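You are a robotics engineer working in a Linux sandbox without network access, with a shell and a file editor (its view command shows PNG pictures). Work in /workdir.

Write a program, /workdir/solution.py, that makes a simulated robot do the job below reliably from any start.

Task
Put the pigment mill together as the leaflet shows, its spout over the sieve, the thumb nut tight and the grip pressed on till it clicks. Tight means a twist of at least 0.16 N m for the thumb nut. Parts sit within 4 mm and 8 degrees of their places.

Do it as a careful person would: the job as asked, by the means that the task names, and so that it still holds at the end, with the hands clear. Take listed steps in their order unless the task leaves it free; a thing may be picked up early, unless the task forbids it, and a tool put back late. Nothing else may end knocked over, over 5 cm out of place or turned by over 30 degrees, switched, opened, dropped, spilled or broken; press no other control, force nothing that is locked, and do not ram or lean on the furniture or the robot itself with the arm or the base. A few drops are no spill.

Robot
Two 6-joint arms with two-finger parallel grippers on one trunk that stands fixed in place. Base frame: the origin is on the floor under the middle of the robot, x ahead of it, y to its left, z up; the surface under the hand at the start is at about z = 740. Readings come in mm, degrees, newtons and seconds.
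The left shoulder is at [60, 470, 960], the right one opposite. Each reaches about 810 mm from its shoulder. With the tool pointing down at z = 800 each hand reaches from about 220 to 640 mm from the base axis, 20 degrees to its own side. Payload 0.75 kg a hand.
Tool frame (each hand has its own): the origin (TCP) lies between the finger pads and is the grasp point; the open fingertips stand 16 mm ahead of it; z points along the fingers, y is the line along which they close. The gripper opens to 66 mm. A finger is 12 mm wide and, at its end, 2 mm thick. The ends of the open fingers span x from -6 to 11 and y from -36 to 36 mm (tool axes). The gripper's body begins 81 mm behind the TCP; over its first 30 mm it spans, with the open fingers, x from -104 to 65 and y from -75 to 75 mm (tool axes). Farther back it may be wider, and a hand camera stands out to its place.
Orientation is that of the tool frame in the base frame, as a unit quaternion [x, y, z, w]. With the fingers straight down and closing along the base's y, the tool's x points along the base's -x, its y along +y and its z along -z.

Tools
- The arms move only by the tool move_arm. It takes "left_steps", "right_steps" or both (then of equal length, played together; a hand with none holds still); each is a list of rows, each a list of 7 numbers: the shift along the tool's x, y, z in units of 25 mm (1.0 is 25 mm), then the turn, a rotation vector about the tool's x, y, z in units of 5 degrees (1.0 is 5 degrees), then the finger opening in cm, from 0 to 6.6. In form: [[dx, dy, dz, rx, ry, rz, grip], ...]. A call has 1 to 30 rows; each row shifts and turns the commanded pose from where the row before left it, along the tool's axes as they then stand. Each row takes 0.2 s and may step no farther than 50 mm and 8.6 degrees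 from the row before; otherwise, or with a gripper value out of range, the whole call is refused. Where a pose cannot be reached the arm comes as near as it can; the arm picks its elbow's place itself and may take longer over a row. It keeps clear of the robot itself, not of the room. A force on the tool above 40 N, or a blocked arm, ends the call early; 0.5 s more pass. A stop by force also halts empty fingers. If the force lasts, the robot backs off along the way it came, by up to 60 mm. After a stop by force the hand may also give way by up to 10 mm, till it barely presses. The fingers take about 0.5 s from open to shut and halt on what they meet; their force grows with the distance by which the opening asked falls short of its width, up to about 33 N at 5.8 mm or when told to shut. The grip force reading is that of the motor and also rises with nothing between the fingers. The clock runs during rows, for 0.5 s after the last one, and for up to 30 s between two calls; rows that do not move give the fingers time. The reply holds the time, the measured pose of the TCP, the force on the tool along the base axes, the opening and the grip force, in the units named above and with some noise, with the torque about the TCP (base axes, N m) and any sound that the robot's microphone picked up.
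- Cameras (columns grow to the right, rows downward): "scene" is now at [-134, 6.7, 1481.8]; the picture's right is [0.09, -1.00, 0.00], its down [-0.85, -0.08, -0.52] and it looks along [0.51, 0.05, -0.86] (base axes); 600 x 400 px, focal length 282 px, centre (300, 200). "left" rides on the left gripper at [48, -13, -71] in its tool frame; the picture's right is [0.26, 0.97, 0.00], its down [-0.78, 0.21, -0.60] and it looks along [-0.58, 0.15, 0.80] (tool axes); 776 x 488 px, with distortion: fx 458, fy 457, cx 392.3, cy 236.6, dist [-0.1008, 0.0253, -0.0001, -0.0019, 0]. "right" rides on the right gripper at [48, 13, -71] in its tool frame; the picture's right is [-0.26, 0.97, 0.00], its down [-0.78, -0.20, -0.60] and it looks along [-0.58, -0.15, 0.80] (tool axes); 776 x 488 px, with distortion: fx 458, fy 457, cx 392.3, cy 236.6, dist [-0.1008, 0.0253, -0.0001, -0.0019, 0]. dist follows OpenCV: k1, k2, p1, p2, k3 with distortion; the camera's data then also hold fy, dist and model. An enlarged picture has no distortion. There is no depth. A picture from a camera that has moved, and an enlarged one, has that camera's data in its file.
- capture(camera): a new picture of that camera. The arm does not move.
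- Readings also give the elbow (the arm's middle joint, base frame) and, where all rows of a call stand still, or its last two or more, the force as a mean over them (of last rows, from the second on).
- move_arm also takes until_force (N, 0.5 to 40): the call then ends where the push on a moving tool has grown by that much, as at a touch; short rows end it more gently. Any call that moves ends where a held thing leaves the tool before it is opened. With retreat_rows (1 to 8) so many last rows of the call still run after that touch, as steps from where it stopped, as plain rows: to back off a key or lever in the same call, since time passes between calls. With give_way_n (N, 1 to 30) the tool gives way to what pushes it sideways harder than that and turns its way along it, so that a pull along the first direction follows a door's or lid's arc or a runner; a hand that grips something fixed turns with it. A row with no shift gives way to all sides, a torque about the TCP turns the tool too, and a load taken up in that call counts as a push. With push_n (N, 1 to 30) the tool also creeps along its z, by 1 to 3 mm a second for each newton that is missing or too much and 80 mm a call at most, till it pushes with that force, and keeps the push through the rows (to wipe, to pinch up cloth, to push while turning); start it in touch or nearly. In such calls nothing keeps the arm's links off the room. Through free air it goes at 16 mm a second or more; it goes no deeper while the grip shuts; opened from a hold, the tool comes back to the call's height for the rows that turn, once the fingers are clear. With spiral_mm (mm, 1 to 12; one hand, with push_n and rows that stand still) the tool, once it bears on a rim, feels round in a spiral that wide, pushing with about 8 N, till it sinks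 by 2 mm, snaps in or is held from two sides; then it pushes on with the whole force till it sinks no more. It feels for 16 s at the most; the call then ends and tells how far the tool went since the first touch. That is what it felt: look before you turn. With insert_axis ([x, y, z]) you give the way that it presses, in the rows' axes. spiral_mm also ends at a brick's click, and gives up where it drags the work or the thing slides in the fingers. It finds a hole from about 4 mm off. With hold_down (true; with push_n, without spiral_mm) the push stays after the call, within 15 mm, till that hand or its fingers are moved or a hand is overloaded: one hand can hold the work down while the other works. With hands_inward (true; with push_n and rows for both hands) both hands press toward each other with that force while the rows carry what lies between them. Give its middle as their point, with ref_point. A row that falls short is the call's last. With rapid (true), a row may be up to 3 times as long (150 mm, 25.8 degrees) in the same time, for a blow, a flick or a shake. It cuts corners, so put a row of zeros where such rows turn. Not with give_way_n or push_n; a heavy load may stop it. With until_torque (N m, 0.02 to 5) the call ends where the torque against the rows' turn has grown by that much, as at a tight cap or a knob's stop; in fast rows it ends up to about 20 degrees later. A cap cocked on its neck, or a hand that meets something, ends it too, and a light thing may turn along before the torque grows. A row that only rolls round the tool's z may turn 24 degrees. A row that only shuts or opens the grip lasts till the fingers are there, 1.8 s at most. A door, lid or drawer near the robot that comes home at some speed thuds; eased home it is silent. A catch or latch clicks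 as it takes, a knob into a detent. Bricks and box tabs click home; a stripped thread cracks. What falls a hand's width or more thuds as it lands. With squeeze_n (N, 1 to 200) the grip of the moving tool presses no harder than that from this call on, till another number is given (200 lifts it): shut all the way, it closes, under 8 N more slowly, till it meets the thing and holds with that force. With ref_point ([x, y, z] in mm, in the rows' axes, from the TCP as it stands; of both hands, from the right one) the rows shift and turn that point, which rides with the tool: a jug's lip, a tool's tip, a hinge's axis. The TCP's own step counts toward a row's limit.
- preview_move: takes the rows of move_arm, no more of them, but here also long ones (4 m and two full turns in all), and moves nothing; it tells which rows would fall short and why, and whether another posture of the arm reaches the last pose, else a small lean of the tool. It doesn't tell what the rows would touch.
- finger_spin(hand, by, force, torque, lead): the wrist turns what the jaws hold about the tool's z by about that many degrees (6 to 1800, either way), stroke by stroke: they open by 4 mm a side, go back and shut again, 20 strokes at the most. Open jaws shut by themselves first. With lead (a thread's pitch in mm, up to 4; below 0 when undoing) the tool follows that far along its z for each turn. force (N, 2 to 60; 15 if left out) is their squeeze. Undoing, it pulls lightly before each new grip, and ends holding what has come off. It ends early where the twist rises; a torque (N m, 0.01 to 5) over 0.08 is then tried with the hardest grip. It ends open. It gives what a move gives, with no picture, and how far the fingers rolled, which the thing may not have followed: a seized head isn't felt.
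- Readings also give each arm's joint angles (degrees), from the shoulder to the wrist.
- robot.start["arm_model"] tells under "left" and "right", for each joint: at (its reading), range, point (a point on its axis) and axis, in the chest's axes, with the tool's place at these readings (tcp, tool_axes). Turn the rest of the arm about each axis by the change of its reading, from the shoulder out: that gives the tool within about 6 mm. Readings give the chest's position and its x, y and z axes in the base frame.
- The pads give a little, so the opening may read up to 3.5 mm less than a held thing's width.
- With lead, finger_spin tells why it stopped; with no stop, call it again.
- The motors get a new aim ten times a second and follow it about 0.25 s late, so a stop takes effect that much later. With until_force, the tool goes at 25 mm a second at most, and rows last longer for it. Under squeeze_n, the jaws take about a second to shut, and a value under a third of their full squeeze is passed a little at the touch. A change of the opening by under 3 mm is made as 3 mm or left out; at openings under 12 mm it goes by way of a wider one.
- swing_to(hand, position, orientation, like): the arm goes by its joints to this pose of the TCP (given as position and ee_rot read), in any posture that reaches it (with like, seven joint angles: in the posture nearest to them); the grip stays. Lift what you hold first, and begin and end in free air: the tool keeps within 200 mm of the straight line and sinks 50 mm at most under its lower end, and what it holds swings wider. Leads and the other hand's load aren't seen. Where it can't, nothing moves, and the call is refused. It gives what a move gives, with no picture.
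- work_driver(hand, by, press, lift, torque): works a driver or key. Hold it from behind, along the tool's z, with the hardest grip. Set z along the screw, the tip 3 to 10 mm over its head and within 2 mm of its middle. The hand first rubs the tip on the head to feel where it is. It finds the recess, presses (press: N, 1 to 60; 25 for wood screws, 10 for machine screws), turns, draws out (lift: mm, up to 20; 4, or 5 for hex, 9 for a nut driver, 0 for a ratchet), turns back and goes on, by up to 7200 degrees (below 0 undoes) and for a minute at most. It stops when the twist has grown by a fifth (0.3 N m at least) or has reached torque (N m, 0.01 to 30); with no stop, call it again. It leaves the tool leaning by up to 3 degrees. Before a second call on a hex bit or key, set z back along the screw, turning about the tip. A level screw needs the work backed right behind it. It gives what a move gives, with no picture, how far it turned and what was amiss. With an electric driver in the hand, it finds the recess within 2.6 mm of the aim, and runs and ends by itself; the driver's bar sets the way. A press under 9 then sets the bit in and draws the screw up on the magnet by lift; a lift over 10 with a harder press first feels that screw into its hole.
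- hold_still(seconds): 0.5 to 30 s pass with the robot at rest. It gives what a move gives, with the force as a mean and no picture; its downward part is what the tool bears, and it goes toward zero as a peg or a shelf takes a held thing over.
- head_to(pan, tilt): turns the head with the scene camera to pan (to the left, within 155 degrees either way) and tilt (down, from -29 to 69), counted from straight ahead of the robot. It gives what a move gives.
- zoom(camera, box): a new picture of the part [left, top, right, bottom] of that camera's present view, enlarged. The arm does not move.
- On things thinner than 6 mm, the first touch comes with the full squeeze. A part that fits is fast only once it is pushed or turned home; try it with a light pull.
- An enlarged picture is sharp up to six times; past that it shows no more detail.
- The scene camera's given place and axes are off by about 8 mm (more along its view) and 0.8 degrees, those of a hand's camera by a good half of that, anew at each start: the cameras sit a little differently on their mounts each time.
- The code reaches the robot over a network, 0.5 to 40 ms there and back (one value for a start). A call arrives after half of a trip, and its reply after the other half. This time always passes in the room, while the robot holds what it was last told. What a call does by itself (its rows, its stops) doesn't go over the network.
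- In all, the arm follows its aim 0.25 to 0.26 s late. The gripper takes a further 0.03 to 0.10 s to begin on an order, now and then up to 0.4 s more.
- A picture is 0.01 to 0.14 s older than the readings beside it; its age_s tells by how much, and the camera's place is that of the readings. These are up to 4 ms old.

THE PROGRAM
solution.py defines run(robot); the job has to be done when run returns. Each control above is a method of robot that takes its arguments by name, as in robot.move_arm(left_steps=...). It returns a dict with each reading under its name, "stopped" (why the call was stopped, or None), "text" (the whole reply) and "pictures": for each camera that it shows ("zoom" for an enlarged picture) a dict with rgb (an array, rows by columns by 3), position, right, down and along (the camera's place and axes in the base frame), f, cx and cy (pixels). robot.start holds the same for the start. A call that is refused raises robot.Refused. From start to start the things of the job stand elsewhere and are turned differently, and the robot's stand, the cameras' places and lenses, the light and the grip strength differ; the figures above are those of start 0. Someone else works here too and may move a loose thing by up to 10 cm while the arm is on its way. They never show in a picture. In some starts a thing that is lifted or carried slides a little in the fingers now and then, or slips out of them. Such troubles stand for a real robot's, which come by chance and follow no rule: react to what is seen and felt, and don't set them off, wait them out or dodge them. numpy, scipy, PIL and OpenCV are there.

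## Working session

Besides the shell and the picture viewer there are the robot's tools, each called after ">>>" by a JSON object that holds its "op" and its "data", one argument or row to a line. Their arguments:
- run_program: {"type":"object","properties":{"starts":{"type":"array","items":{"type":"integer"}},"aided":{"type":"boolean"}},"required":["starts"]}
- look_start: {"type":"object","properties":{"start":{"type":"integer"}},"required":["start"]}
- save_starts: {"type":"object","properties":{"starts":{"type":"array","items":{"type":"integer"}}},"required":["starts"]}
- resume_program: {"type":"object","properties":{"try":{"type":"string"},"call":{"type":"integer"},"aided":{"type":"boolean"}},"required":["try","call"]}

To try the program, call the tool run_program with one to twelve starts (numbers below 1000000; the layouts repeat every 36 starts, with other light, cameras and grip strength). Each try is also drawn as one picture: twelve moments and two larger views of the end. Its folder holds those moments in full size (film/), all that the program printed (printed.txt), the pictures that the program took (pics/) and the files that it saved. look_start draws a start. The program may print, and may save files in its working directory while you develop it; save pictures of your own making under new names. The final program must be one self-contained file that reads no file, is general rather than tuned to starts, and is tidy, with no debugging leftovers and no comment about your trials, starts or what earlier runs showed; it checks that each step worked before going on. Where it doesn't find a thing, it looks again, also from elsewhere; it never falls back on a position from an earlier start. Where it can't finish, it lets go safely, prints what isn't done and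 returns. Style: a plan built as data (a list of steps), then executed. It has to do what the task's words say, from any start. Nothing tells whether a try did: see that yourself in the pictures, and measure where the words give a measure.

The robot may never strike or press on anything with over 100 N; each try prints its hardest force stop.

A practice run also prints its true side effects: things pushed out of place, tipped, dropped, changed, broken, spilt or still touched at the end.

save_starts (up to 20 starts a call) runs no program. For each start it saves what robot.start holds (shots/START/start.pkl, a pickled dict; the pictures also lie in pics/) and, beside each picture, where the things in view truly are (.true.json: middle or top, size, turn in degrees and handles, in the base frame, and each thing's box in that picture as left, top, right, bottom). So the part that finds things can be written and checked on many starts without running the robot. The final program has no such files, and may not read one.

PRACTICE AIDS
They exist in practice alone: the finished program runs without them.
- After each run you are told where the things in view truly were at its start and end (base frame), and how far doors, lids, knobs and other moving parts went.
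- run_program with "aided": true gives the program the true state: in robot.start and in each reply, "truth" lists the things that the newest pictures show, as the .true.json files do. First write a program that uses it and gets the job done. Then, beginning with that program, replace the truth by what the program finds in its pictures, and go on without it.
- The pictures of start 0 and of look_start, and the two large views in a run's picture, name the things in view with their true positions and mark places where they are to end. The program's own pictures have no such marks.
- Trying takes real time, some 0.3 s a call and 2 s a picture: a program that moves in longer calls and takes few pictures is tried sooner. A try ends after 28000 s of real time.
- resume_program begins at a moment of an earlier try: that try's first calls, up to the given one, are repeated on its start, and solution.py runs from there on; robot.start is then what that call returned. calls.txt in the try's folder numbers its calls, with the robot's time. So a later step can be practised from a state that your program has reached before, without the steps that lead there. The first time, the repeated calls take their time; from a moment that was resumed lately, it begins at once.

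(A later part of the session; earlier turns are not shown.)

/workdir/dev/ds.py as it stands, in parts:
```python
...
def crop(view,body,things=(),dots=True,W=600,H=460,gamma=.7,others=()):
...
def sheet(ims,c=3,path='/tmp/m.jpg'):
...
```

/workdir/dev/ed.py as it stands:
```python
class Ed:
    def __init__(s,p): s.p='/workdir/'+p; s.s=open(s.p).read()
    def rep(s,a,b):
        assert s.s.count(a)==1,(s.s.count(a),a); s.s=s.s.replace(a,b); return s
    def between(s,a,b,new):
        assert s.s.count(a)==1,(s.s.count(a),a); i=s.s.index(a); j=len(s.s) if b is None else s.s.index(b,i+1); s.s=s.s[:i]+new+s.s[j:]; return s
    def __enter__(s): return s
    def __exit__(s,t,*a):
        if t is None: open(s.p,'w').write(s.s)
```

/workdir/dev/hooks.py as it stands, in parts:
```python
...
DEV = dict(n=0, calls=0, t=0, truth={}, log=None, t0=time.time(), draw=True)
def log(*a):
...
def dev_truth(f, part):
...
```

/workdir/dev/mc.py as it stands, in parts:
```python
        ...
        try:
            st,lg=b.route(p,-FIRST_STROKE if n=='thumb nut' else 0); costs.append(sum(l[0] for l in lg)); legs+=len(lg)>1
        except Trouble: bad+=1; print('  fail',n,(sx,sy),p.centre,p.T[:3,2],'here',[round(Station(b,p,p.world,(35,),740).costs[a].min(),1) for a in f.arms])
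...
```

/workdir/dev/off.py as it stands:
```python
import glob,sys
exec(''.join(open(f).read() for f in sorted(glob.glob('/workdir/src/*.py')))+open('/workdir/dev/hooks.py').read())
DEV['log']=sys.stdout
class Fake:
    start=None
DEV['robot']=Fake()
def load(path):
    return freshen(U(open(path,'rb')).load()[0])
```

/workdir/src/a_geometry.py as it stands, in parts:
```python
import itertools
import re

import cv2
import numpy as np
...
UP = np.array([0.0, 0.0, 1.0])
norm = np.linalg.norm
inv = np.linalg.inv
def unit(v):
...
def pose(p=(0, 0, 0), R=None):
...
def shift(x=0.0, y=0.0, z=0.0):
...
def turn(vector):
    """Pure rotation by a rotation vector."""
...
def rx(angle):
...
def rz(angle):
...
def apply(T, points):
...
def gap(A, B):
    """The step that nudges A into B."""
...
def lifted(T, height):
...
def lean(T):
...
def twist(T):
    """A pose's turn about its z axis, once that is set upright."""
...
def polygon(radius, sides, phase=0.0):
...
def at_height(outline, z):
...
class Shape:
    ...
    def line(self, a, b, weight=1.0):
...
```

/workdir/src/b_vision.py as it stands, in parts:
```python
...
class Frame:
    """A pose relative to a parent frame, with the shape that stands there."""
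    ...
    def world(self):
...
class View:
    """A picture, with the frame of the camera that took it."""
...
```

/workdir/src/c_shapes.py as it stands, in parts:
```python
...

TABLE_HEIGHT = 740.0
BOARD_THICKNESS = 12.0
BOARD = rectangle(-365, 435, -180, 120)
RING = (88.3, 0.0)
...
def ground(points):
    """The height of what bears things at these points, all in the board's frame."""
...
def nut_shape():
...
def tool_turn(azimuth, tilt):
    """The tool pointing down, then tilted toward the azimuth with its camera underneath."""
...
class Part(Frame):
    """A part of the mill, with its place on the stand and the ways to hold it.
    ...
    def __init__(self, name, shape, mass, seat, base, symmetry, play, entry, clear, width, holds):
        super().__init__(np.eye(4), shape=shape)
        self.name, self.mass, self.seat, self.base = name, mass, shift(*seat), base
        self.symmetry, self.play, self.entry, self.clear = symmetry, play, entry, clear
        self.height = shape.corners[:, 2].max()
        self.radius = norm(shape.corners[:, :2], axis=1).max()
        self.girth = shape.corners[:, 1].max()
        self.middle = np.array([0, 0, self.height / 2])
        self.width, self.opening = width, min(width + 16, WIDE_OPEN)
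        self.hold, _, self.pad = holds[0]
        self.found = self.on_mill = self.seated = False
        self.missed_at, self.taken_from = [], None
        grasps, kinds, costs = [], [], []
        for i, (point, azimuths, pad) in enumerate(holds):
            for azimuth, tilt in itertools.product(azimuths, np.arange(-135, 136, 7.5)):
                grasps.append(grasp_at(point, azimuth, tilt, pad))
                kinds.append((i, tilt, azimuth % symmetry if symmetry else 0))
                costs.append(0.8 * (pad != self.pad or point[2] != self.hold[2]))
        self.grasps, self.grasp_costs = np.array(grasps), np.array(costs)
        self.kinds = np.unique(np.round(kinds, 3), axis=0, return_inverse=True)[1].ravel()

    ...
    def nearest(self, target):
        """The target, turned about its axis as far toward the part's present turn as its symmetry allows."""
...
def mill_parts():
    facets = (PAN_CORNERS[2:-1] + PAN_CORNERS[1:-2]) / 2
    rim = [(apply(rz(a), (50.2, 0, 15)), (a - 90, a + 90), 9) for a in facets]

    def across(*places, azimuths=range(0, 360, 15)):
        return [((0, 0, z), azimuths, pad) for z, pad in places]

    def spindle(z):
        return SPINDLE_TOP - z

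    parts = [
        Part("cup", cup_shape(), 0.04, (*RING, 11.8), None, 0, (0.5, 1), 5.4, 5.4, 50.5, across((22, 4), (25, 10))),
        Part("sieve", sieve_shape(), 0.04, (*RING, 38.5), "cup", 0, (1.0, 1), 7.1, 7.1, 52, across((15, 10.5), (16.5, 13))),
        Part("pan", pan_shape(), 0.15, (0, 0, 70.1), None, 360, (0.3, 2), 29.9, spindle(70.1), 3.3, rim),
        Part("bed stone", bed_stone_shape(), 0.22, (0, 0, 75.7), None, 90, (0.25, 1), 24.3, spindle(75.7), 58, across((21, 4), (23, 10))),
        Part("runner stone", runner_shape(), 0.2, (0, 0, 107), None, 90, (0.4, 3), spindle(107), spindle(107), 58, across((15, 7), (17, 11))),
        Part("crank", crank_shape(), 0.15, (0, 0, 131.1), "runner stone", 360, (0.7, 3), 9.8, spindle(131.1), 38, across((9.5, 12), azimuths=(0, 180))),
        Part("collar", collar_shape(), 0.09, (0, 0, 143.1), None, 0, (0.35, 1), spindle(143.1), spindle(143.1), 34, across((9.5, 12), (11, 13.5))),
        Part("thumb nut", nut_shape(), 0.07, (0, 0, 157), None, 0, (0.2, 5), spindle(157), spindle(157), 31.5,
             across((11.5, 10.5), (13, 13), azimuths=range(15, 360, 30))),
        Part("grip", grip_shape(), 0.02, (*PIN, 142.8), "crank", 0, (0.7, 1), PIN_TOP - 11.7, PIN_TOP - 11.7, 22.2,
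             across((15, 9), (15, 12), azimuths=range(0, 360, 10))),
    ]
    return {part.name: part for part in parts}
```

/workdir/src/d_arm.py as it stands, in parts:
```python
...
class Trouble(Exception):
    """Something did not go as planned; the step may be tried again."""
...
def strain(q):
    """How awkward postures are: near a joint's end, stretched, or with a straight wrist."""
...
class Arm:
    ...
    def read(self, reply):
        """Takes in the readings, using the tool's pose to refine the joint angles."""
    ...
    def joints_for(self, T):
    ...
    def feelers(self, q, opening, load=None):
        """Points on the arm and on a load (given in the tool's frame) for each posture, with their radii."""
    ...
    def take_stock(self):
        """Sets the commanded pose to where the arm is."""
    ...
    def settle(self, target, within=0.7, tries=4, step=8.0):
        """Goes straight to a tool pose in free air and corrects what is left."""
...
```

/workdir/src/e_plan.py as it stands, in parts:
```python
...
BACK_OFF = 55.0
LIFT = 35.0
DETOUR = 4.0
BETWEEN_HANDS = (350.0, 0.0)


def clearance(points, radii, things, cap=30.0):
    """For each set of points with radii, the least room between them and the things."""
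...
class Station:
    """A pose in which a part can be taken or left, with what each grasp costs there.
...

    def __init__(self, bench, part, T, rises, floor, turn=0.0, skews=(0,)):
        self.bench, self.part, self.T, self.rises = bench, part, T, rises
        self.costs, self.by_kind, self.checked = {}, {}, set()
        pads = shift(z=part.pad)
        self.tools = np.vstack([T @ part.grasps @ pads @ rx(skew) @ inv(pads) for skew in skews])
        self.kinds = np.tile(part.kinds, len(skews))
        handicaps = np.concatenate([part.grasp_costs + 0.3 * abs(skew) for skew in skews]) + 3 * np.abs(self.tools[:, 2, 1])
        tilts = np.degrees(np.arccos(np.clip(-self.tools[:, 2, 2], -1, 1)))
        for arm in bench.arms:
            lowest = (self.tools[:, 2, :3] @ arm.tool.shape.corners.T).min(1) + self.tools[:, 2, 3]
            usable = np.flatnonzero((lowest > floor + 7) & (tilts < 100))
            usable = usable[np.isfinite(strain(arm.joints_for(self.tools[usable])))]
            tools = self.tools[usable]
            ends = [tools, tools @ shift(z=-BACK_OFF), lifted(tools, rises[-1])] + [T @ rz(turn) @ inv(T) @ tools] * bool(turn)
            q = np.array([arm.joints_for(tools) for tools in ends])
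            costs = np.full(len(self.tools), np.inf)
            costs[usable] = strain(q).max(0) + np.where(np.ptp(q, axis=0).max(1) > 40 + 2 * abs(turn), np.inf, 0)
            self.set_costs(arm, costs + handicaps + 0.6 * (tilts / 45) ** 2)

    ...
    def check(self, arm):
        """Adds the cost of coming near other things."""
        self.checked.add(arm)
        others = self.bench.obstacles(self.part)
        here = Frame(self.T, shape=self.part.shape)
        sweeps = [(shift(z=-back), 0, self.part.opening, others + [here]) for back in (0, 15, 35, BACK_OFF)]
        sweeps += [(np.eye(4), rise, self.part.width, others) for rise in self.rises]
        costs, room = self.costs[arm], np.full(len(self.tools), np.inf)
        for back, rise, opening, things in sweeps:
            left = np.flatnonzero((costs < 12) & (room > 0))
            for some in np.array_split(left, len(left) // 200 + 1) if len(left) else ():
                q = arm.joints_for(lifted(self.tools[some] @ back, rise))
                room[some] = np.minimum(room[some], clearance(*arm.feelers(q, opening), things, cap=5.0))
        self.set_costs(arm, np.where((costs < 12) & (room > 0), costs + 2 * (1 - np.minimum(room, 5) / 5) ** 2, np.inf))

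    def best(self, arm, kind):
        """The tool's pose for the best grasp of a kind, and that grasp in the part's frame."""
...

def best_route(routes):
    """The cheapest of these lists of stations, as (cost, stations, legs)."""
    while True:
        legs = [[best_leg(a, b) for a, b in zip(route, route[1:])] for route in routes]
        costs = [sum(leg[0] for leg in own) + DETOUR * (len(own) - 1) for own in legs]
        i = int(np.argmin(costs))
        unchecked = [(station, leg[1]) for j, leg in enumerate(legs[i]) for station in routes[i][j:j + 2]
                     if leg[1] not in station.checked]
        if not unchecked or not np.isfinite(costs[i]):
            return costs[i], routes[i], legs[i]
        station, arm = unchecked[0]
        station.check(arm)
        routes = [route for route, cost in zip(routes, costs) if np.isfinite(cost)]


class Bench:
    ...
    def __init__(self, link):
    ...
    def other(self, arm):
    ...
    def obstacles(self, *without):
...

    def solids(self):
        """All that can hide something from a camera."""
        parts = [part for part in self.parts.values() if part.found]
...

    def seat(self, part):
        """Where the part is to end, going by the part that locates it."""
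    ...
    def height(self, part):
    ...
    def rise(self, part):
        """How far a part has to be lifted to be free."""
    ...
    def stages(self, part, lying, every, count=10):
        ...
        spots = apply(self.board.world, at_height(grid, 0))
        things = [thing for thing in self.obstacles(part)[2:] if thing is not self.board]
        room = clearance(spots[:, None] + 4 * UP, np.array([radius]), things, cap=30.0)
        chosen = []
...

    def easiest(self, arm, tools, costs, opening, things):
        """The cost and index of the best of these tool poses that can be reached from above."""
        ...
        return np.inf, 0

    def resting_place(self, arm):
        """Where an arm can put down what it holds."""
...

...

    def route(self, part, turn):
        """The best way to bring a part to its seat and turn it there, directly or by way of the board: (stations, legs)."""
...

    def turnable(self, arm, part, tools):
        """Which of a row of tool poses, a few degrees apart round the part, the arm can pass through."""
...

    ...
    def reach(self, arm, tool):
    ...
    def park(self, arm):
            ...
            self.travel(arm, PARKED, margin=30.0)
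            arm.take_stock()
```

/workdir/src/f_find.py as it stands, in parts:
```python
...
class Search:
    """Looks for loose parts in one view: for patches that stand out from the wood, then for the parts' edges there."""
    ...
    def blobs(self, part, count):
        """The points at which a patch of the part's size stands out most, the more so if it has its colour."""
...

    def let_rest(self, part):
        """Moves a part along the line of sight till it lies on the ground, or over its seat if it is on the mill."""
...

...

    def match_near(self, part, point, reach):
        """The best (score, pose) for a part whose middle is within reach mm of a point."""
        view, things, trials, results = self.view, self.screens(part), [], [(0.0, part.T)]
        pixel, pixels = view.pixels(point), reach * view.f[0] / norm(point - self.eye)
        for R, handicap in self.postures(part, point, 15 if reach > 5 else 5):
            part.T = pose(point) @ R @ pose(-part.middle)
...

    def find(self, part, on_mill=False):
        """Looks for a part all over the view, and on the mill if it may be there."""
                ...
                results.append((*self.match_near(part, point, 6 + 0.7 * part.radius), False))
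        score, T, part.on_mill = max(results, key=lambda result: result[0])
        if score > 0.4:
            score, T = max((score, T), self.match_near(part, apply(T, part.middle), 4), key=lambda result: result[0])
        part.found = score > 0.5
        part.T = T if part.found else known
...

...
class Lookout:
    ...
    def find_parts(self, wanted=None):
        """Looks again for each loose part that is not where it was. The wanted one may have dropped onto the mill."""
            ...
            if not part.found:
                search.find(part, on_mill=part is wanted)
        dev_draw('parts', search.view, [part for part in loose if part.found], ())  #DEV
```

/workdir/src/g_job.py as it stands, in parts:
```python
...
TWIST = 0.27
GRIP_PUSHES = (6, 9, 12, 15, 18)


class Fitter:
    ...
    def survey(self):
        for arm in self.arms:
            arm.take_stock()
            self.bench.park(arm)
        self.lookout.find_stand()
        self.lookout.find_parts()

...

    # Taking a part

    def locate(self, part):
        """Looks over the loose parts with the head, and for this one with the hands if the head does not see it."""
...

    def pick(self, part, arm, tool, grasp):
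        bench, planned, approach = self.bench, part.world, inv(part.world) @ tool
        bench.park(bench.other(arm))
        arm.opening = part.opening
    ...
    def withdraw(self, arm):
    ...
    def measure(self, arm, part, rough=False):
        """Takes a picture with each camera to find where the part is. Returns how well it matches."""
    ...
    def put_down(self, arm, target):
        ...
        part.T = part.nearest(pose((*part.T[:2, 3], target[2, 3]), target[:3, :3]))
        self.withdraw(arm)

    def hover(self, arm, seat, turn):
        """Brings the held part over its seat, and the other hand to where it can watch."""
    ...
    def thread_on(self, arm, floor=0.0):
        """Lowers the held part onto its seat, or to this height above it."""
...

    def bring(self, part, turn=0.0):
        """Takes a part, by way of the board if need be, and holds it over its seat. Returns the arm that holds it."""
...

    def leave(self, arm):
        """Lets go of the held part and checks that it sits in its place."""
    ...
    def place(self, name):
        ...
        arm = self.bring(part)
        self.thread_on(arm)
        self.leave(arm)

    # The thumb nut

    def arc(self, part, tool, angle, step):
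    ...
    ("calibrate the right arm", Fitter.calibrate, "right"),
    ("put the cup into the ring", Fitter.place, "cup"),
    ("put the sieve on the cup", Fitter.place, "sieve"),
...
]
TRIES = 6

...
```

```bash
cd /workdir && cp -r src /tmp/src_025 && python3 - <<'E'
import sys; sys.path.insert(0,'dev')
from ed import Ed
with Ed('src/c_shapes.py') as e:
    e.rep('''        Part("thumb nut", nut_shape(), 0.07, (0, 0, 157), None, 0, (0.2, 5), spindle(157), spindle(157), 31.5,
             across((11.5, 10.5), (13, 13), azimuths=range(15, 360, 30))),
''','''        Part("thumb nut", nut_shape(), 0.07, (0, 0, 157), None, 0, (0.2, 5), spindle(157), spindle(157), 31.5, across((11.5, 10.5), (13, 13))),
''')
    e.rep("        self.found = self.on_mill = self.seated = False\n","        self.found = self.on_mill = self.seated = self.checked = False\n")
with Ed('src/e_plan.py') as e:
    e.rep("BETWEEN_HANDS = (350.0, 0.0)\n","BETWEEN_HANDS = (350.0, 0.0)\nSKEWS = (0, -7, 7)\nMove = namedtuple(\"Move\", \"arm tool grasp target last\")\n")
    e.rep('''    def __init__(self, bench, part, T, rises, floor, turn=0.0, skews=(0,)):
        self.bench, self.part, self.T, self.rises = bench, part, T, rises
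''','''    def __init__(self, arms, part, T, things, rises=(LIFT,), turn=0.0, skews=(0,)):
        self.part, self.T, self.things, self.rises = part, T, things, rises
        floor = min(apply(T, part.shape.corners)[:, 2].min(), TABLE_HEIGHT + BOARD_THICKNESS) - BOARD_THICKNESS * (len(skews) > 1)
''')
    e.rep("        for arm in bench.arms:\n            lowest","        for arm in arms:\n            lowest")
    e.rep('''        others = self.bench.obstacles(self.part)
        here = Frame(self.T, shape=self.part.shape)
        sweeps = [(shift(z=-back), 0, self.part.opening, others + [here]) for back in (0, 15, 35, BACK_OFF)]
        sweeps += [(np.eye(4), rise, self.part.width, others) for rise in self.rises]
''','''        here = Frame(self.T, shape=self.part.shape)
        sweeps = [(shift(z=-back), 0, self.part.opening, self.things + [here]) for back in (0, 15, 35, BACK_OFF)]
        sweeps += [(np.eye(4), rise, self.part.width, self.things) for rise in self.rises]
''')
    e.rep('''def best_route(routes):
    """The cheapest of these lists of stations, as (cost, stations, legs)."""
    while True:
''','''def best_route(routes):
    """The cheapest of these lists of stations, as (cost, stations, legs)."""
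    while routes:
''')
    e.rep('''        routes = [route for route, cost in zip(routes, costs) if np.isfinite(cost)]
''','''        routes = [route for route, cost in zip(routes, costs) if np.isfinite(cost)]
    return np.inf, [], []
''')
    e.rep('''    def solids(self):
''','''    def coming(self, part):
        """The parts that are still to go on the mill before this one, where they will be."""
        earlier = itertools.takewhile(lambda other: other is not part, self.parts.values())
        return [Frame(other.seat, self.stand, other.shape) for other in earlier if not other.seated]

    def solids(self):
''')
    e.rep("things = [thing for thing in self.obstacles(part)[2:] if thing is not self.board]\n        room","things = self.clutter(part) + self.coming(part)\n        room")
    e.rep('''    def coming(self, part):
''','''    def clutter(self, part):
        """What stands on the table and on the board, besides the part."""
        return [thing for thing in self.obstacles(part)[1:] if thing is not self.board]

    def coming(self, part):
''')
    e.between("    def route(self, part, turn):","    def turnable(",'''    def next_move(self, part, turn=0.0, aside=False):
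        """The first leg of the best way to bring a part to its seat and turn it there, directly or by way of the board.

        With aside, the way has to lead over the board. Returns None if no hand can take the part."""
        things = self.obstacles(part)
        later = things + self.coming(part)
        here = Station(self.arms, part, part.world, things, (self.rise(part),), skews=SKEWS)
        seats = [Station(self.arms, part, self.seat(part) @ rz(yaw), later, (part.clear / 2, part.clear + 10), turn)
                 for yaw in ((0, 10, 20) if turn else (0,))]
        direct = [] if aside else [[here, seat] for seat in seats]
        cost, stations, legs = best_route(direct)
        if cost > DETOUR + 1:
            ways = [True] if part.name == "grip" or lean(part.world) > 140 else [False, True] if lean(part.world) > 40 else [False]
            stages = [Station(self.arms, part, T, later) for lying in ways for T in self.stages(part, lying, 360 if lying else part.symmetry)
                      if not aside or norm(apply(T, part.middle) - part.centre) > 60]
            cost, stations, legs = best_route(direct + [[here, stage, seat] for stage in stages for seat in seats])
            if not np.isfinite(cost):
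                cost, stations, legs = best_route([[here, stage] for stage in stages if norm(gap(here.T, stage.T)) > 90])
        if not np.isfinite(cost):
            return None
        log('route', part.name, round(cost, 2), [(round(float(c), 2), a.name) for c, a, k in legs], [s.T[:3, 3].round().tolist() for s in stations])  #DEV
        _, arm, kind = legs[0]
        tool, grasp = here.best(arm, kind)
        return Move(arm, tool, grasp, stations[1].best(arm, kind)[0] @ inv(grasp), stations[1] in seats)

    def grasp_cost(self, part, T, things):
        """What the best grasp costs for a part that lies at this pose among these things."""
        station = Station(self.arms, part, T, things, skews=SKEWS)
        for arm in self.arms:
            station.check(arm)
        return min(costs.min() for costs in station.costs.values())

    def badly_placed(self, part):
        """Whether a loose part may roll off the table, or will be hard to take once the mill has grown."""
        points = apply(inv(self.board.world) @ part.world, part.shape.corners)
        if lean(part.world) > 45 and ground(points).min() < 0:
            return True
        things = self.obstacles(part)
        return (norm((part.centre - self.stand.world[:3, 3])[:2]) < 220
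                and self.grasp_cost(part, part.world, things + self.coming(part)) > self.grasp_cost(part, part.world, things) + 3)

    def hindrances(self, part):
        """The loose parts without which this one could be taken."""
        near = [other for other in self.parts.values() if other.found and not other.seated and 0 < norm(other.centre - part.centre) < 170]
        return [other for other in near if np.isfinite(self.grasp_cost(part, part.world, self.obstacles(part, other)))]

    def best_shove(self, part):
        """How shut fingers can push a part to where it can be taken: the arm, its first pose and the shift."""
        skin, things, options = apply(part.world, part.shape.skin), self.obstacles(part), []
        turns = list(itertools.product(range(0, 360, 20), range(0, 61, 10), range(0, 360, 90)))
        hands = np.array([tool_turn(azimuth, tilt) @ rz(roll) @ shift(-2, 0, -16) for azimuth, tilt, roll in turns])
        for azimuth, length in itertools.product(range(0, 360, 30), (35, 80)):
            way = rz(azimuth)[:3, 0]
            track = skin + np.linspace(8, length, 6)[:, None, None] * way + 3 * UP
            end = pose(way * length) @ part.world
            if clearance(track, np.zeros(len(skin)), self.clutter(part) + [self.board]).min() < 0 or track[..., 0].min() < TABLE_FRONT + 30:
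                continue
            back = part.centre + way * (((skin - part.centre) @ way).min() - 9)
            tools = pose((*back[:2], skin[:, 2].min() + 7)) @ hands
            for arm in self.arms:
                cost, i = self.easiest(arm, tools, np.zeros(len(tools)), 0, things + [part], way * (length + 9))
                if np.isfinite(cost):
                    options.append((cost + self.grasp_cost(part, end, things) + length / 50, arm, tools[i], way * (length + 9)))
        cost, *shove = min(options, key=lambda option: option[0], default=(np.inf,))
        if not np.isfinite(cost):
            raise Trouble(f"no hand can get at the {part.name}")
        return shove

''')
    e.between("    def easiest(self","    def resting_place(",'''    def easiest(self, arm, tools, costs, opening, things, push=(0, 0, 0)):
        """The cost and index of the best of these tool poses that can be reached from above, and pushed on from."""
        ends = np.array([arm.joints_for(pose(step) @ tools) for step in ((0, 0, 0), LIFT * UP, push, push + LIFT * UP)])
        costs = costs + strain(ends).max(0) + np.where(np.ptp(ends, axis=0).max(1) > 40, np.inf, 0)
        fixed = [thing for thing in things if getattr(thing, "seated", True)]
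        for i in np.argsort(costs)[:np.isfinite(costs).sum()]:
            if all(clearance(*arm.feelers(q, opening), near, cap=2.0).min() > 0 for q, near in ((ends[:2, i], things), (ends[2:, i], fixed))):
                return costs[i], i
        return np.inf, 0

''')
    e.rep('''            arm.take_stock()
''','''            arm.take_stock()

    def park_both(self):
        """Parks the arms, first the one that is farther from the mill."""
        for arm in sorted(self.arms, key=lambda arm: -norm((arm.tool.T - self.stand.world)[:2, 3])):
            self.park(arm)
''')
with Ed('src/a_geometry.py') as e:
    e.rep("import re\n","import re\nfrom collections import namedtuple\n")
with Ed('src/c_shapes.py') as e:
    e.rep("TABLE_HEIGHT = 740.0\n","TABLE_HEIGHT = 740.0\nTABLE_FRONT = 225.0\n")
with Ed('src/g_job.py') as e:
    e.rep('''        for arm in self.arms:
            bench.park(arm)
        self.lookout.find_parts(part)
''','''        bench.park_both()
        self.lookout.find_parts(part)
''')
    e.rep('''        for arm in self.arms:
            self.bench.park(arm)

    def free_hands''','''        self.bench.park_both()

    def free_hands''')
    e.rep('''    # Taking a part
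''','''    def set_ready(self):
        """Moves each part that lies badly to a free place on the board."""
        for part in self.parts.values():
            if not part.checked and part.found and self.bench.badly_placed(part):
                part.checked = True
                self.locate(part)
                self.set_aside(part)

    # Taking a part
''')
    e.rep('''    def pick(self, part, arm, tool, grasp):
        bench, planned, approach = self.bench, part.world, inv(part.world) @ tool
''','''    def pick(self, part, move):
        arm, tool, grasp, *_ = move
        log(' grasp', arm.name, 'z', tool[:3, 2], '->', (move.target @ grasp)[:3, 2], 'q', arm.joints_for(tool), arm.joints_for(move.target @ grasp), 'skew', norm(gap(tool, part.world @ grasp)[3:]).round())  #DEV
        bench, planned, approach = self.bench, part.world, inv(part.world) @ tool
''')
    e.between("    def bring(self","    def leave(",'''    def set_aside(self, part):
        """Puts a part in a free place on the board, if a hand can take it. Returns whether one could."""
        move = self.bench.next_move(part, aside=True)
        if move is not None:
            self.pick(part, move)
            self.put_down(move.arm, move.target)
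        return move is not None

    def make_room(self, part):
        """Helps with a part that no hand can take: moves another out of its way, or pushes it into the open."""
        bench = self.bench
        if not any(self.set_aside(other) for other in bench.hindrances(part)):
            arm, tool, push = bench.best_shove(part)
            log('shove', arm.name, tool[:3, 3], tool[:3, 2], push)  #DEV
            bench.park(bench.other(arm))
            arm.opening = 0
            bench.reach(arm, lifted(tool, LIFT))
            arm.settle(tool, within=1.5, tries=2, step=6)
            arm.line(pose(push) @ tool, step=5, learn=False)
            arm.line(lifted(pose(push - 4 * unit(push)) @ tool, LIFT), step=7, rest=2)
            part.T = pose(push - 9 * unit(push)) @ part.T
        self.locate(part)

    def bring(self, part, turn=0.0):
        """Takes a part, by way of the board if need be, and holds it over its seat. Returns the arm that holds it."""
        for _ in range(6):
            move = self.bench.next_move(part, turn)
            if move is None:
                self.make_room(part)
                continue
            self.pick(part, move)
            if move.last:
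                self.hover(move.arm, move.target, turn)
                return move.arm
            self.put_down(move.arm, move.target)
        raise Trouble(f"the {part.name} could not be brought into a good grip")

''')
    e.rep('''        self.withdraw(arm)
        part.found = self.measure(arm, part, rough=True) > 0.35
        log('SEATED\'''','''        self.withdraw(arm)
        part.T = lifted(part.T, max(-self.bench.height(part), 0))
        part.found = self.measure(arm, part, rough=True) > 0.35
        log('SEATED\'''')
    e.rep('''        self.thread_on(arm)
        self.leave(arm)
''','''        self.thread_on(arm)
        if part.name in TURNING:
            self.square_up(arm)
        self.leave(arm)
''')
    e.rep('''    def set_aside(self''','''    def square_up(self, arm):
        """Turns the held part about the spindle till it is square with the stand."""
        part = arm.held
        for _ in range(3):
            yaw = twist(inv(part.world) @ part.nearest(self.bench.stand.world @ part.seat))
            log('square', yaw)  #DEV
            if abs(yaw) < 0.8:
                return
            arm.line(part.world @ rz(yaw) @ inv(part.T), step=2, learn=False)
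            self.measure(arm, part)

    def set_aside(self''')
    e.rep("GRIP_PUSHES = (6, 9, 12, 15, 18)\n","GRIP_PUSHES = (6, 9, 12, 15)\nTURNING = (\"runner stone\", \"crank\")\n")
    e.rep('''    ("put the cup into''','''    ("move parts that lie badly", Fitter.set_ready),
    ("put the cup into''')
    e.rep("TRIES = 6","TRIES = 9")
E
sed -i "s/st,lg=b.route(p,-FIRST_STROKE if n=='thumb nut' else 0); costs.append(sum(l\[0\] for l in lg)); legs+=len(lg)>1/mv=b.next_move(p,-FIRST_STROKE if n=='thumb nut' else 0)\n            if mv is None: t1=time.time(); sh=b.best_shove(p); print('  shove',n,(sx,sy),p.centre,p.T[:3,2],sh[0].name,sh[1][:3,2],sh[2],round(time.time()-t1))\n            else: legs+=not mv.last; costs.append(float(DEV['log'].getvalue().split('route '+n)[-1].split()[0]))/; s/,'here',\[round.*$/)/" dev/mc.py; tail -8 dev/mc.py
python3 - <<'E'
exec(open('/workdir/dev/off.py').read())
for ck in ('runs/025_start48/ck_trouble508.pkl','runs/025_start52/ck_trouble480.pkl'):
    f=load(ck); b=f.bench; p=f.parts['thumb nut']; t=time.time()
    m=b.next_move(p,-40); print(m and (m.tool[:3,2],m.target[:3,2],m.last),time.time()-t)
    if m is None: print(b.hindrances(p)); s=b.best_shove(p); print(s[0].name,s[1],s[2],time.time()-t)
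for s in (36,39,40,43,45,46,47,48,52,53,55):
    f=load(f'runs/025_start{s}/ck_3.pkl'); b=f.bench; t=time.time()
    bad=[p for p in f.parts.values() if p.found and b.badly_placed(p)]; print(s,[p.name for p in bad],[n for n,p in f.parts.items() if not p.found],round(time.time()-t))
    for p in bad: b.next_move(p,aside=True)
E
```

```text
            e=drop(p,x,y,R)
            if n=='crank' or (e==0 and x<715 and x>240 and min(norm(np.array([x-60,y-s])) for s in(-470,470))<655 and clearance(apply(p.T,p.shape.skin)[None],np.zeros(len(p.shape.skin)),[t for t in b.obstacles(p)[2:] if t is not b.board])[0]>8): break
        try:
            mv=b.next_move(p,-FIRST_STROKE if n=='thumb nut' else 0)
            if mv is None: t1=time.time(); sh=b.best_shove(p); print('  shove',n,(sx,sy),p.centre,p.T[:3,2],sh[0].name,sh[1][:3,2],sh[2],round(time.time()-t1))
            else: legs+=not mv.last; costs.append(float(DEV['log'].getvalue().split('route '+n)[-1].split()[0]))
        except Trouble: bad+=1; print('  fail',n,(sx,sy),p.centre,p.T[:3,2])
    print(n,'bad',bad,'of',N,'2legs',legs,'cost',np.percentile(costs or [0],[50,90,100]).round(1),'t',round((time.time()-t0)/N,1),flush=True)
[0 0s 6] route thumb nut 5.89 [(0.65, 'right'), (1.24, 'right')] [[287.0, -380.0, 756.0], [348.0, -152.0, 768.0], [473.0, 47.0, 909.0]]
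(array([-0.36, -0.08, -0.93]), array([ 0.5 , -0.87,  0.  ]), False) 4.824699401855469
None 0.7950146198272705
[]Traceback (most recent call last):
  File "<stdin>", line 5, in <module>
  File "<string>", line 1315, in best_shove
Trouble: no hand can get at the thumb nut
```

```bash
cd /workdir && export OMP_NUM_THREADS=1 OPENBLAS_NUM_THREADS=1; (timeout 560 python3 dev/mc.py 5 14 side cup sieve bed runner collar nut > /tmp/a.txt 2>&1 &) ; python3 - <<'E'
exec(open('/workdir/dev/off.py').read())
for s in (36,39,40,43,45,46,47,48,52,53,55):
    f=load(f'runs/025_start{s}/ck_3.pkl'); b=f.bench; t=time.time()
    bad=[p for p in f.parts.values() if p.found and b.badly_placed(p)]; print(s,[p.name for p in bad],[n for n,p in f.parts.items() if not p.found],round(time.time()-t))
    for p in bad: b.next_move(p,aside=True)
E
sleep 300; cat /tmp/a.txt
```

```text
36 ['grip'] [] 6
[0 0s 13] route grip 6.75 [(1.36, 'right'), (1.39, 'left')] [[277.0, -199.0, 750.0], [357.0, -109.0, 766.0], [484.0, 127.0, 895.0]]
39 ['grip'] [] 14
[0 0s 33] route grip 5.93 [(0.64, 'right'), (1.29, 'left')] [[302.0, -191.0, 763.0], [358.0, -109.0, 766.0], [472.0, 271.0, 895.0]]
40 ['grip'] [] 16
[0 0s 55] route grip 7.84 [(2.57, 'right'), (1.27, 'left')] [[654.0, -332.0, 751.0], [342.0, -101.0, 766.0], [480.0, 119.0, 895.0]]
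43 ['grip'] [] 40
[0 0s 102] route grip 6.72 [(0.95, 'right'), (1.77, 'left')] [[340.0, -120.0, 762.0], [393.0, -130.0, 766.0], [519.0, 167.0, 895.0]]
45 [] [] 14
46 ['thumb nut'] [] 11
[0 0s 132] route thumb nut 5.94 [(0.73, 'right'), (1.2, 'right')] [[289.0, -304.0, 748.0], [438.0, -169.0, 768.0], [474.0, 41.0, 909.0]]
47 ['grip'] [] 8
[0 0s 146] route grip 5.59 [(0.31, 'right'), (1.28, 'left')] [[491.0, -436.0, 769.0], [322.0, 51.0, 766.0], [475.0, 67.0, 895.0]]
48 ['thumb nut'] [] 13
[0 0s 167] route thumb nut 5.85 [(0.65, 'right'), (1.2, 'right')] [[287.0, -380.0, 756.0], [401.0, -232.0, 768.0], [473.0, 47.0, 909.0]]
52 ['thumb nut', 'grip'] [] 5
[0 0s 178] route thumb nut 7.98 [(3.73, 'left'), (0.26, 'left')] [[572.0, 94.0, 752.0], [358.0, 249.0, 752.0], [479.0, 95.0, 909.0]]
[0 0s 183] route grip 8.16 [(2.74, 'right'), (1.43, 'left')] [[260.0, -78.0, 750.0], [340.0, 14.0, 766.0], [479.0, 173.0, 895.0]]
53 [] [] 20
55 [] [] 18
cup bad 0 of 14 2legs 4 cost [2.7 5.6 9.2] t 2.5
sieve bad 0 of 14 2legs 5 cost [2.  6.7 7.9] t 3.0
bed stone bad 0 of 14 2legs 1 cost [ 5.6  9.2 10.7] t 5.8
runner stone bad 0 of 14 2legs 1 cost [2.4 4.5 5.8] t 2.9
collar bad 0 of 14 2legs 2 cost [3.1 5.4 5.9] t 2.3
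thumb nut bad 0 of 14 2legs 2 cost [2.2 5.6 6.2] t 1.1
```

```bash
cd /workdir && python3 - <<'E'
import sys; sys.path.insert(0,'dev')
from ed import Ed
with Ed('src/e_plan.py') as e:
    e.between("        cost, stations, legs = best_route(direct)\n","        if not np.isfinite(cost):\n            return None",'''        (cost, stations, legs), stages = best_route(direct), []
        for lying in [True] if part.name == "grip" or lean(part.world) > 140 else [False, True][:1 + (lean(part.world) > 40)]:
            if cost > (DETOUR + 9 if stages else DETOUR + 1):
                stages += [Station(self.arms, part, T, later) for T in self.stages(part, lying, 360 if lying else part.symmetry)
                           if not aside or norm(apply(T, part.middle) - part.centre) > 60]
                cost, stations, legs = best_route(direct + [[here, stage, seat] for stage in stages for seat in seats])
        if not np.isfinite(cost):
            cost, stations, legs = best_route([[here, stage] for stage in stages if norm(gap(here.T, stage.T)) > 90])
''')
with Ed('src/f_find.py') as e:
    e.rep('''    def let_rest(self, part):''','''    def leanings(self, part):
        """The ways in which a part may lean on something else."""
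        sides, tilts = (6, (20, 45)) if part.symmetry == 360 else (10, (15, 32, 50, 68))
        turned = [rz(yaw) @ rx(flip) for yaw in range(0, max(part.symmetry, 1), 30) for flip in (0, 180)[:1 + (part.symmetry < 360)]]
        return [(turn(tilt * hinge) @ R, 0.03 + 0.05 * (R[2, 2] < 0)) for R in turned for tilt in tilts for hinge in at_height(polygon(1, sides), 0)]

    def let_rest(self, part):''')
    e.rep('''    def match_near(self, part, point, reach):
''','''    def match_near(self, part, point, reach, postures=None):
''')
    e.rep("in self.postures(part, point, 15 if reach > 5 else 5):","in postures or self.postures(part, point, 15 if reach > 5 else 5):")
    e.between("    def find(self, part, on_mill=False):","        score, T, part.on_mill = max",'''    def find(self, part, wanted=False):
        """Looks for a part all over the view. One that is wanted now may have dropped onto the mill or onto something else."""
        known, results = part.T, [(0.0, part.T, False)]
        part.on_mill = wanted
        for height in sorted({0, part.entry, part.clear}) if wanted else ():
            results.append((*self.match_near(part, apply(self.bench.seat(part), part.middle + height * UP), 14), True))
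        part.on_mill = False
        points = self.blobs(part, 8)
        crowded = clearance(points[:, None], np.array([max(part.radius, part.height / 2)]), self.bench.clutter(part)) < 15
        for point, postures in [(point, None) for point in points] + [(point, self.leanings(part)) for point in points[crowded][:3 * wanted]]:
            if max(result[0] for result in results) < 0.7:
                results.append((*self.match_near(part, point, 6 + 0.7 * part.radius, postures), False))
''')
    e.rep('''            score, T = max((score, T), self.match_near(part, apply(T, part.middle), 4), key=lambda result: result[0])
''','''            point = apply(T, part.middle)
            postures = self.postures(part, point, 5) + [(turn(8 * hinge) @ pose(R=T[:3, :3]), 0.03) for hinge in at_height(polygon(1, 6), 0)]
            score, T = max((score, T), self.match_near(part, point, 4, postures), key=lambda result: result[0])
''')
    e.rep("self.postures(part, point, 15 if reach > 5 else 5):","self.postures(part, point, 15):")
    e.rep("search.find(part, on_mill=part is wanted)","search.find(part, part is wanted)")
E
cat > dev/mos.py <<'E'
exec(open('/workdir/dev/ds.py').read())
import json
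def picture(path):
    j=json.load(open(path[:-4]+'.json')); j=j.get('camera',j) if isinstance(j.get('camera'),dict) else j
    j['rgb']=cv2.imread(path)[...,::-1]; return j
def mosaic(f,paths,cols):
    t=[picture(p) for p in paths]; p=dict(t[0]); p['rgb']=np.vstack([np.hstack([x['rgb'] for x in t[i:i+cols]]) for i in range(0,len(t),cols)]); return View(p,f.lookout.eye)
E
for i in 129 130 131 132 133 134 135 137 155 156; do python3 -c "
import json;j=json.load(open('runs/025_start39/pics/${i}_zoom.json'));print($i,j['cx'],j['cy'],j['f'])"; done; grep -n "def crop\|def sheet" -A8 dev/ds.py | cut -c1-220; ls runs/025_start39/*.pkl
```

```text
129 1527.3 254.5 1405.3
130 927.3 254.5 1405.3
131 327.3 254.5 1405.3
132 -272.7 254.5 1405.3
133 1527.3 -145.5 1405.3
134 927.3 -145.5 1405.3
135 327.3 -145.5 1405.3
137 -272.7 -145.5 1405.3
155 1527.3 254.5 1405.3
156 927.3 254.5 1405.3
14:def crop(view,body,things=(),dots=True,W=600,H=460,gamma=.7,others=()):
15-    px=outline(view,body,things,spacing=3,most=900)[1]
16-    allp=view.pixels(apply(body.world,body.shape.corners)); lo,hi=np.clip(allp.min(0),0,view.size),np.clip(allp.max(0),0,view.size)
17-    c=(lo+hi)/2; k=min(W/((hi-lo)[0]*1.1+10),H/((hi-lo)[1]*1.1+10))
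18-    M=np.array([[k,0,W/2-k*c[0]],[0,k,H/2-k*c[1]]])
19-    im=cv2.warpAffine(np.ascontiguousarray(view.rgb),M,(W,H),flags=cv2.INTER_CUBIC); im=(255*(im/255)**gamma).astype(np.uint8)
20-    if dots:
21-        for b,col in [(body,(0,255,0))]+[(o,(0,255,255)) for o in others]:
22-            for p in outline(view,b,things,spacing=12/k,most=900)[1]@M[:,:2].T+M[:,2]: cv2.circle(im,tuple(np.round(p*8).astype(int).tolist()),9,col,-1,cv2.LINE_AA,3)
--
24:def sheet(ims,c=3,path='/tmp/m.jpg'):
25-    ims=list(ims)
26-    while len(ims)%c: ims.append(ims[0]*0)
27-    cv2.imwrite(path,np.vstack([np.hstack(ims[i:i+c]) for i in range(0,len(ims),c)])[...,::-1],[1,90])
28-def bundle(items,spreads,P,free,reaches=(6,4,3,2,2),sig=2.0,most=500,spacing=4):
29-    """items: (view, body, others); bodies may have .make(P)->Shape"""
30-    loose=list(spreads); n=6*len(loose); m=len(free); P0=dict(P); exp=[f.T for f in loose]; index={id(f):i for i,f in enumerate(loose)}
31-    stiff=np.r_[np.concatenate([np.repeat(s,6//len(s)) for s in spreads.values()]),np.full(m,sig)]**-2.
32-    for reach in reaches:
runs/025_start39/ck_1.pkl
runs/025_start39/ck_2.pkl
runs/025_start39/ck_3.pkl
runs/025_start39/ck_4.pkl
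runs/025_start39/ck_trouble133.pkl
runs/025_start39/ck_trouble161.pkl
runs/025_start39/ck_trouble191.pkl
runs/025_start39/ck_trouble211.pkl
runs/025_start39/ck_trouble240.pkl
runs/025_start39/ck_trouble271.pkl
runs/025_start39/lag.pkl
```

```bash
cd /workdir && cat > /tmp/l.py <<'E'
exec(open('/workdir/dev/mos.py').read())
f=load('runs/025_start39/ck_trouble133.pkl'); DEV['draw']=False
v=mosaic(f,[f'runs/025_start39/pics/{i}_zoom.png' for i in (129,130,131,132,133,134,135,137)],4)
S=Search(f.bench,v); p=f.parts['sieve']; t=time.time(); DEV['res']=[]; S.find(p,True); print(time.time()-t, p.found, dev_truth(f,p))
R=sorted(DEV['res'],key=lambda r:-r[0])
for r in R[:8]: print(round(r[0],2),r[1],r[2][:3,3],lean(r[2]).round())
print(S.blobs(p,8))
sheet([crop(v,Frame(r[2],shape=p.shape),W=400,H=320) for r in R[:4]],4)
f.bench.next_move(p)
E
python3 /tmp/l.py
```

```text
[0 0s 4] find sieve 0.82 [279.27 132.55 758.15] 29.0 
2.3776168823242188 True 
0.82 [0.86 0.12 1.  ] [283.88 134.22 749.38] 29.0
0.81 [0.85 0.11 1.  ] [284.15 133.94 749.67] 30.0
0.77 [0.88 0.03 1.  ] [283.36 131.85 747.18] 23.0
0.77 [0.87 0.03 1.  ] [283.12 131.6  747.99] 24.0
0.76 [0.87 0.03 1.  ] [283.1  131.57 748.03] 24.0
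0.74 [0.86 0.03 1.  ] [283.17 131.52 748.03] 24.0
0.73 [0.86 0.03 1.  ] [283.35 131.34 748.73] 26.0
0.49 [0.54 0.04 1.  ] [275.7  131.18 750.98] 2.0
[[ 272.45  128.66  760.  ]
 [ 544.65 -244.74  760.03]
 [ 314.76 -263.6   760.02]
 [ 384.49  631.83  759.97]
 [ 427.31  577.08  759.97]
 [ 547.66  517.79  759.98]
 [ 584.13  693.01  759.97]
 [ 722.95  468.82  759.99]]
[0 0s 8] route sieve 0.51 [(0.51, 'left')] [[284.0, 134.0, 749.0], [474.0, 104.0, 790.0]]
```

View /tmp/m.jpg

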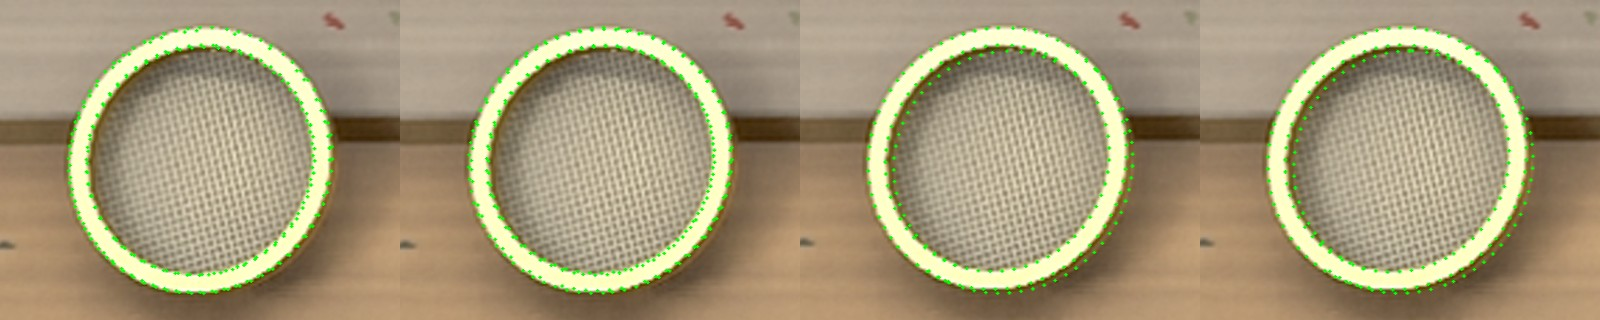

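```bash
cd /workdir && ls && wc -l src/*.py dev/*.py && cat /tmp/l.py
```

```text
data
dev
leaf.png
m.png
m2.png
m_scene.png
pics
runs
shots
solution.py
src
start0
   256 src/a_geometry.py
   239 src/b_vision.py
   242 src/c_shapes.py
   291 src/d_arm.py
   388 src/e_plan.py
   269 src/f_find.py
   617 src/g_job.py
    58 dev/base.py
     8 dev/build.py
     8 dev/col.py
    12 dev/crop.py
    19 dev/det.py
    81 dev/ds.py
    26 dev/dyn.py
     6 dev/dyn2.py
     2 dev/e1.py
    21 dev/e2.py
     9 dev/ed.py
    78 dev/hooks.py
   123 dev/lib.py
    11 dev/m.py
    36 dev/mc.py
    14 dev/mont.py
     7 dev/mos.py
     8 dev/off.py
    34 dev/pan_bundle.py
    77 dev/parts_bundle.py
    51 dev/pb.py
    34 dev/pb2.py
    22 dev/r.py
    48 dev/replay.py
    10 dev/show.py
    33 dev/stand_bundle.py
     7 dev/sum.py
     8 dev/sv.py
    15 dev/t.py
  3168 total
exec(open('/workdir/dev/mos.py').read())
f=load('runs/025_start39/ck_trouble133.pkl'); DEV['draw']=False
v=mosaic(f,[f'runs/025_start39/pics/{i}_zoom.png' for i in (129,130,131,132,133,134,135,137)],4)
S=Search(f.bench,v); p=f.parts['sieve']; t=time.time(); DEV['res']=[]; S.find(p,True); print(time.time()-t, p.found, dev_truth(f,p))
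R=sorted(DEV['res'],key=lambda r:-r[0])
for r in R[:8]: print(round(r[0],2),r[1],r[2][:3,3],lean(r[2]).round())
print(S.blobs(p,8))
sheet([crop(v,Frame(r[2],shape=p.shape),W=400,H=320) for r in R[:4]],4)
f.bench.next_move(p)
```

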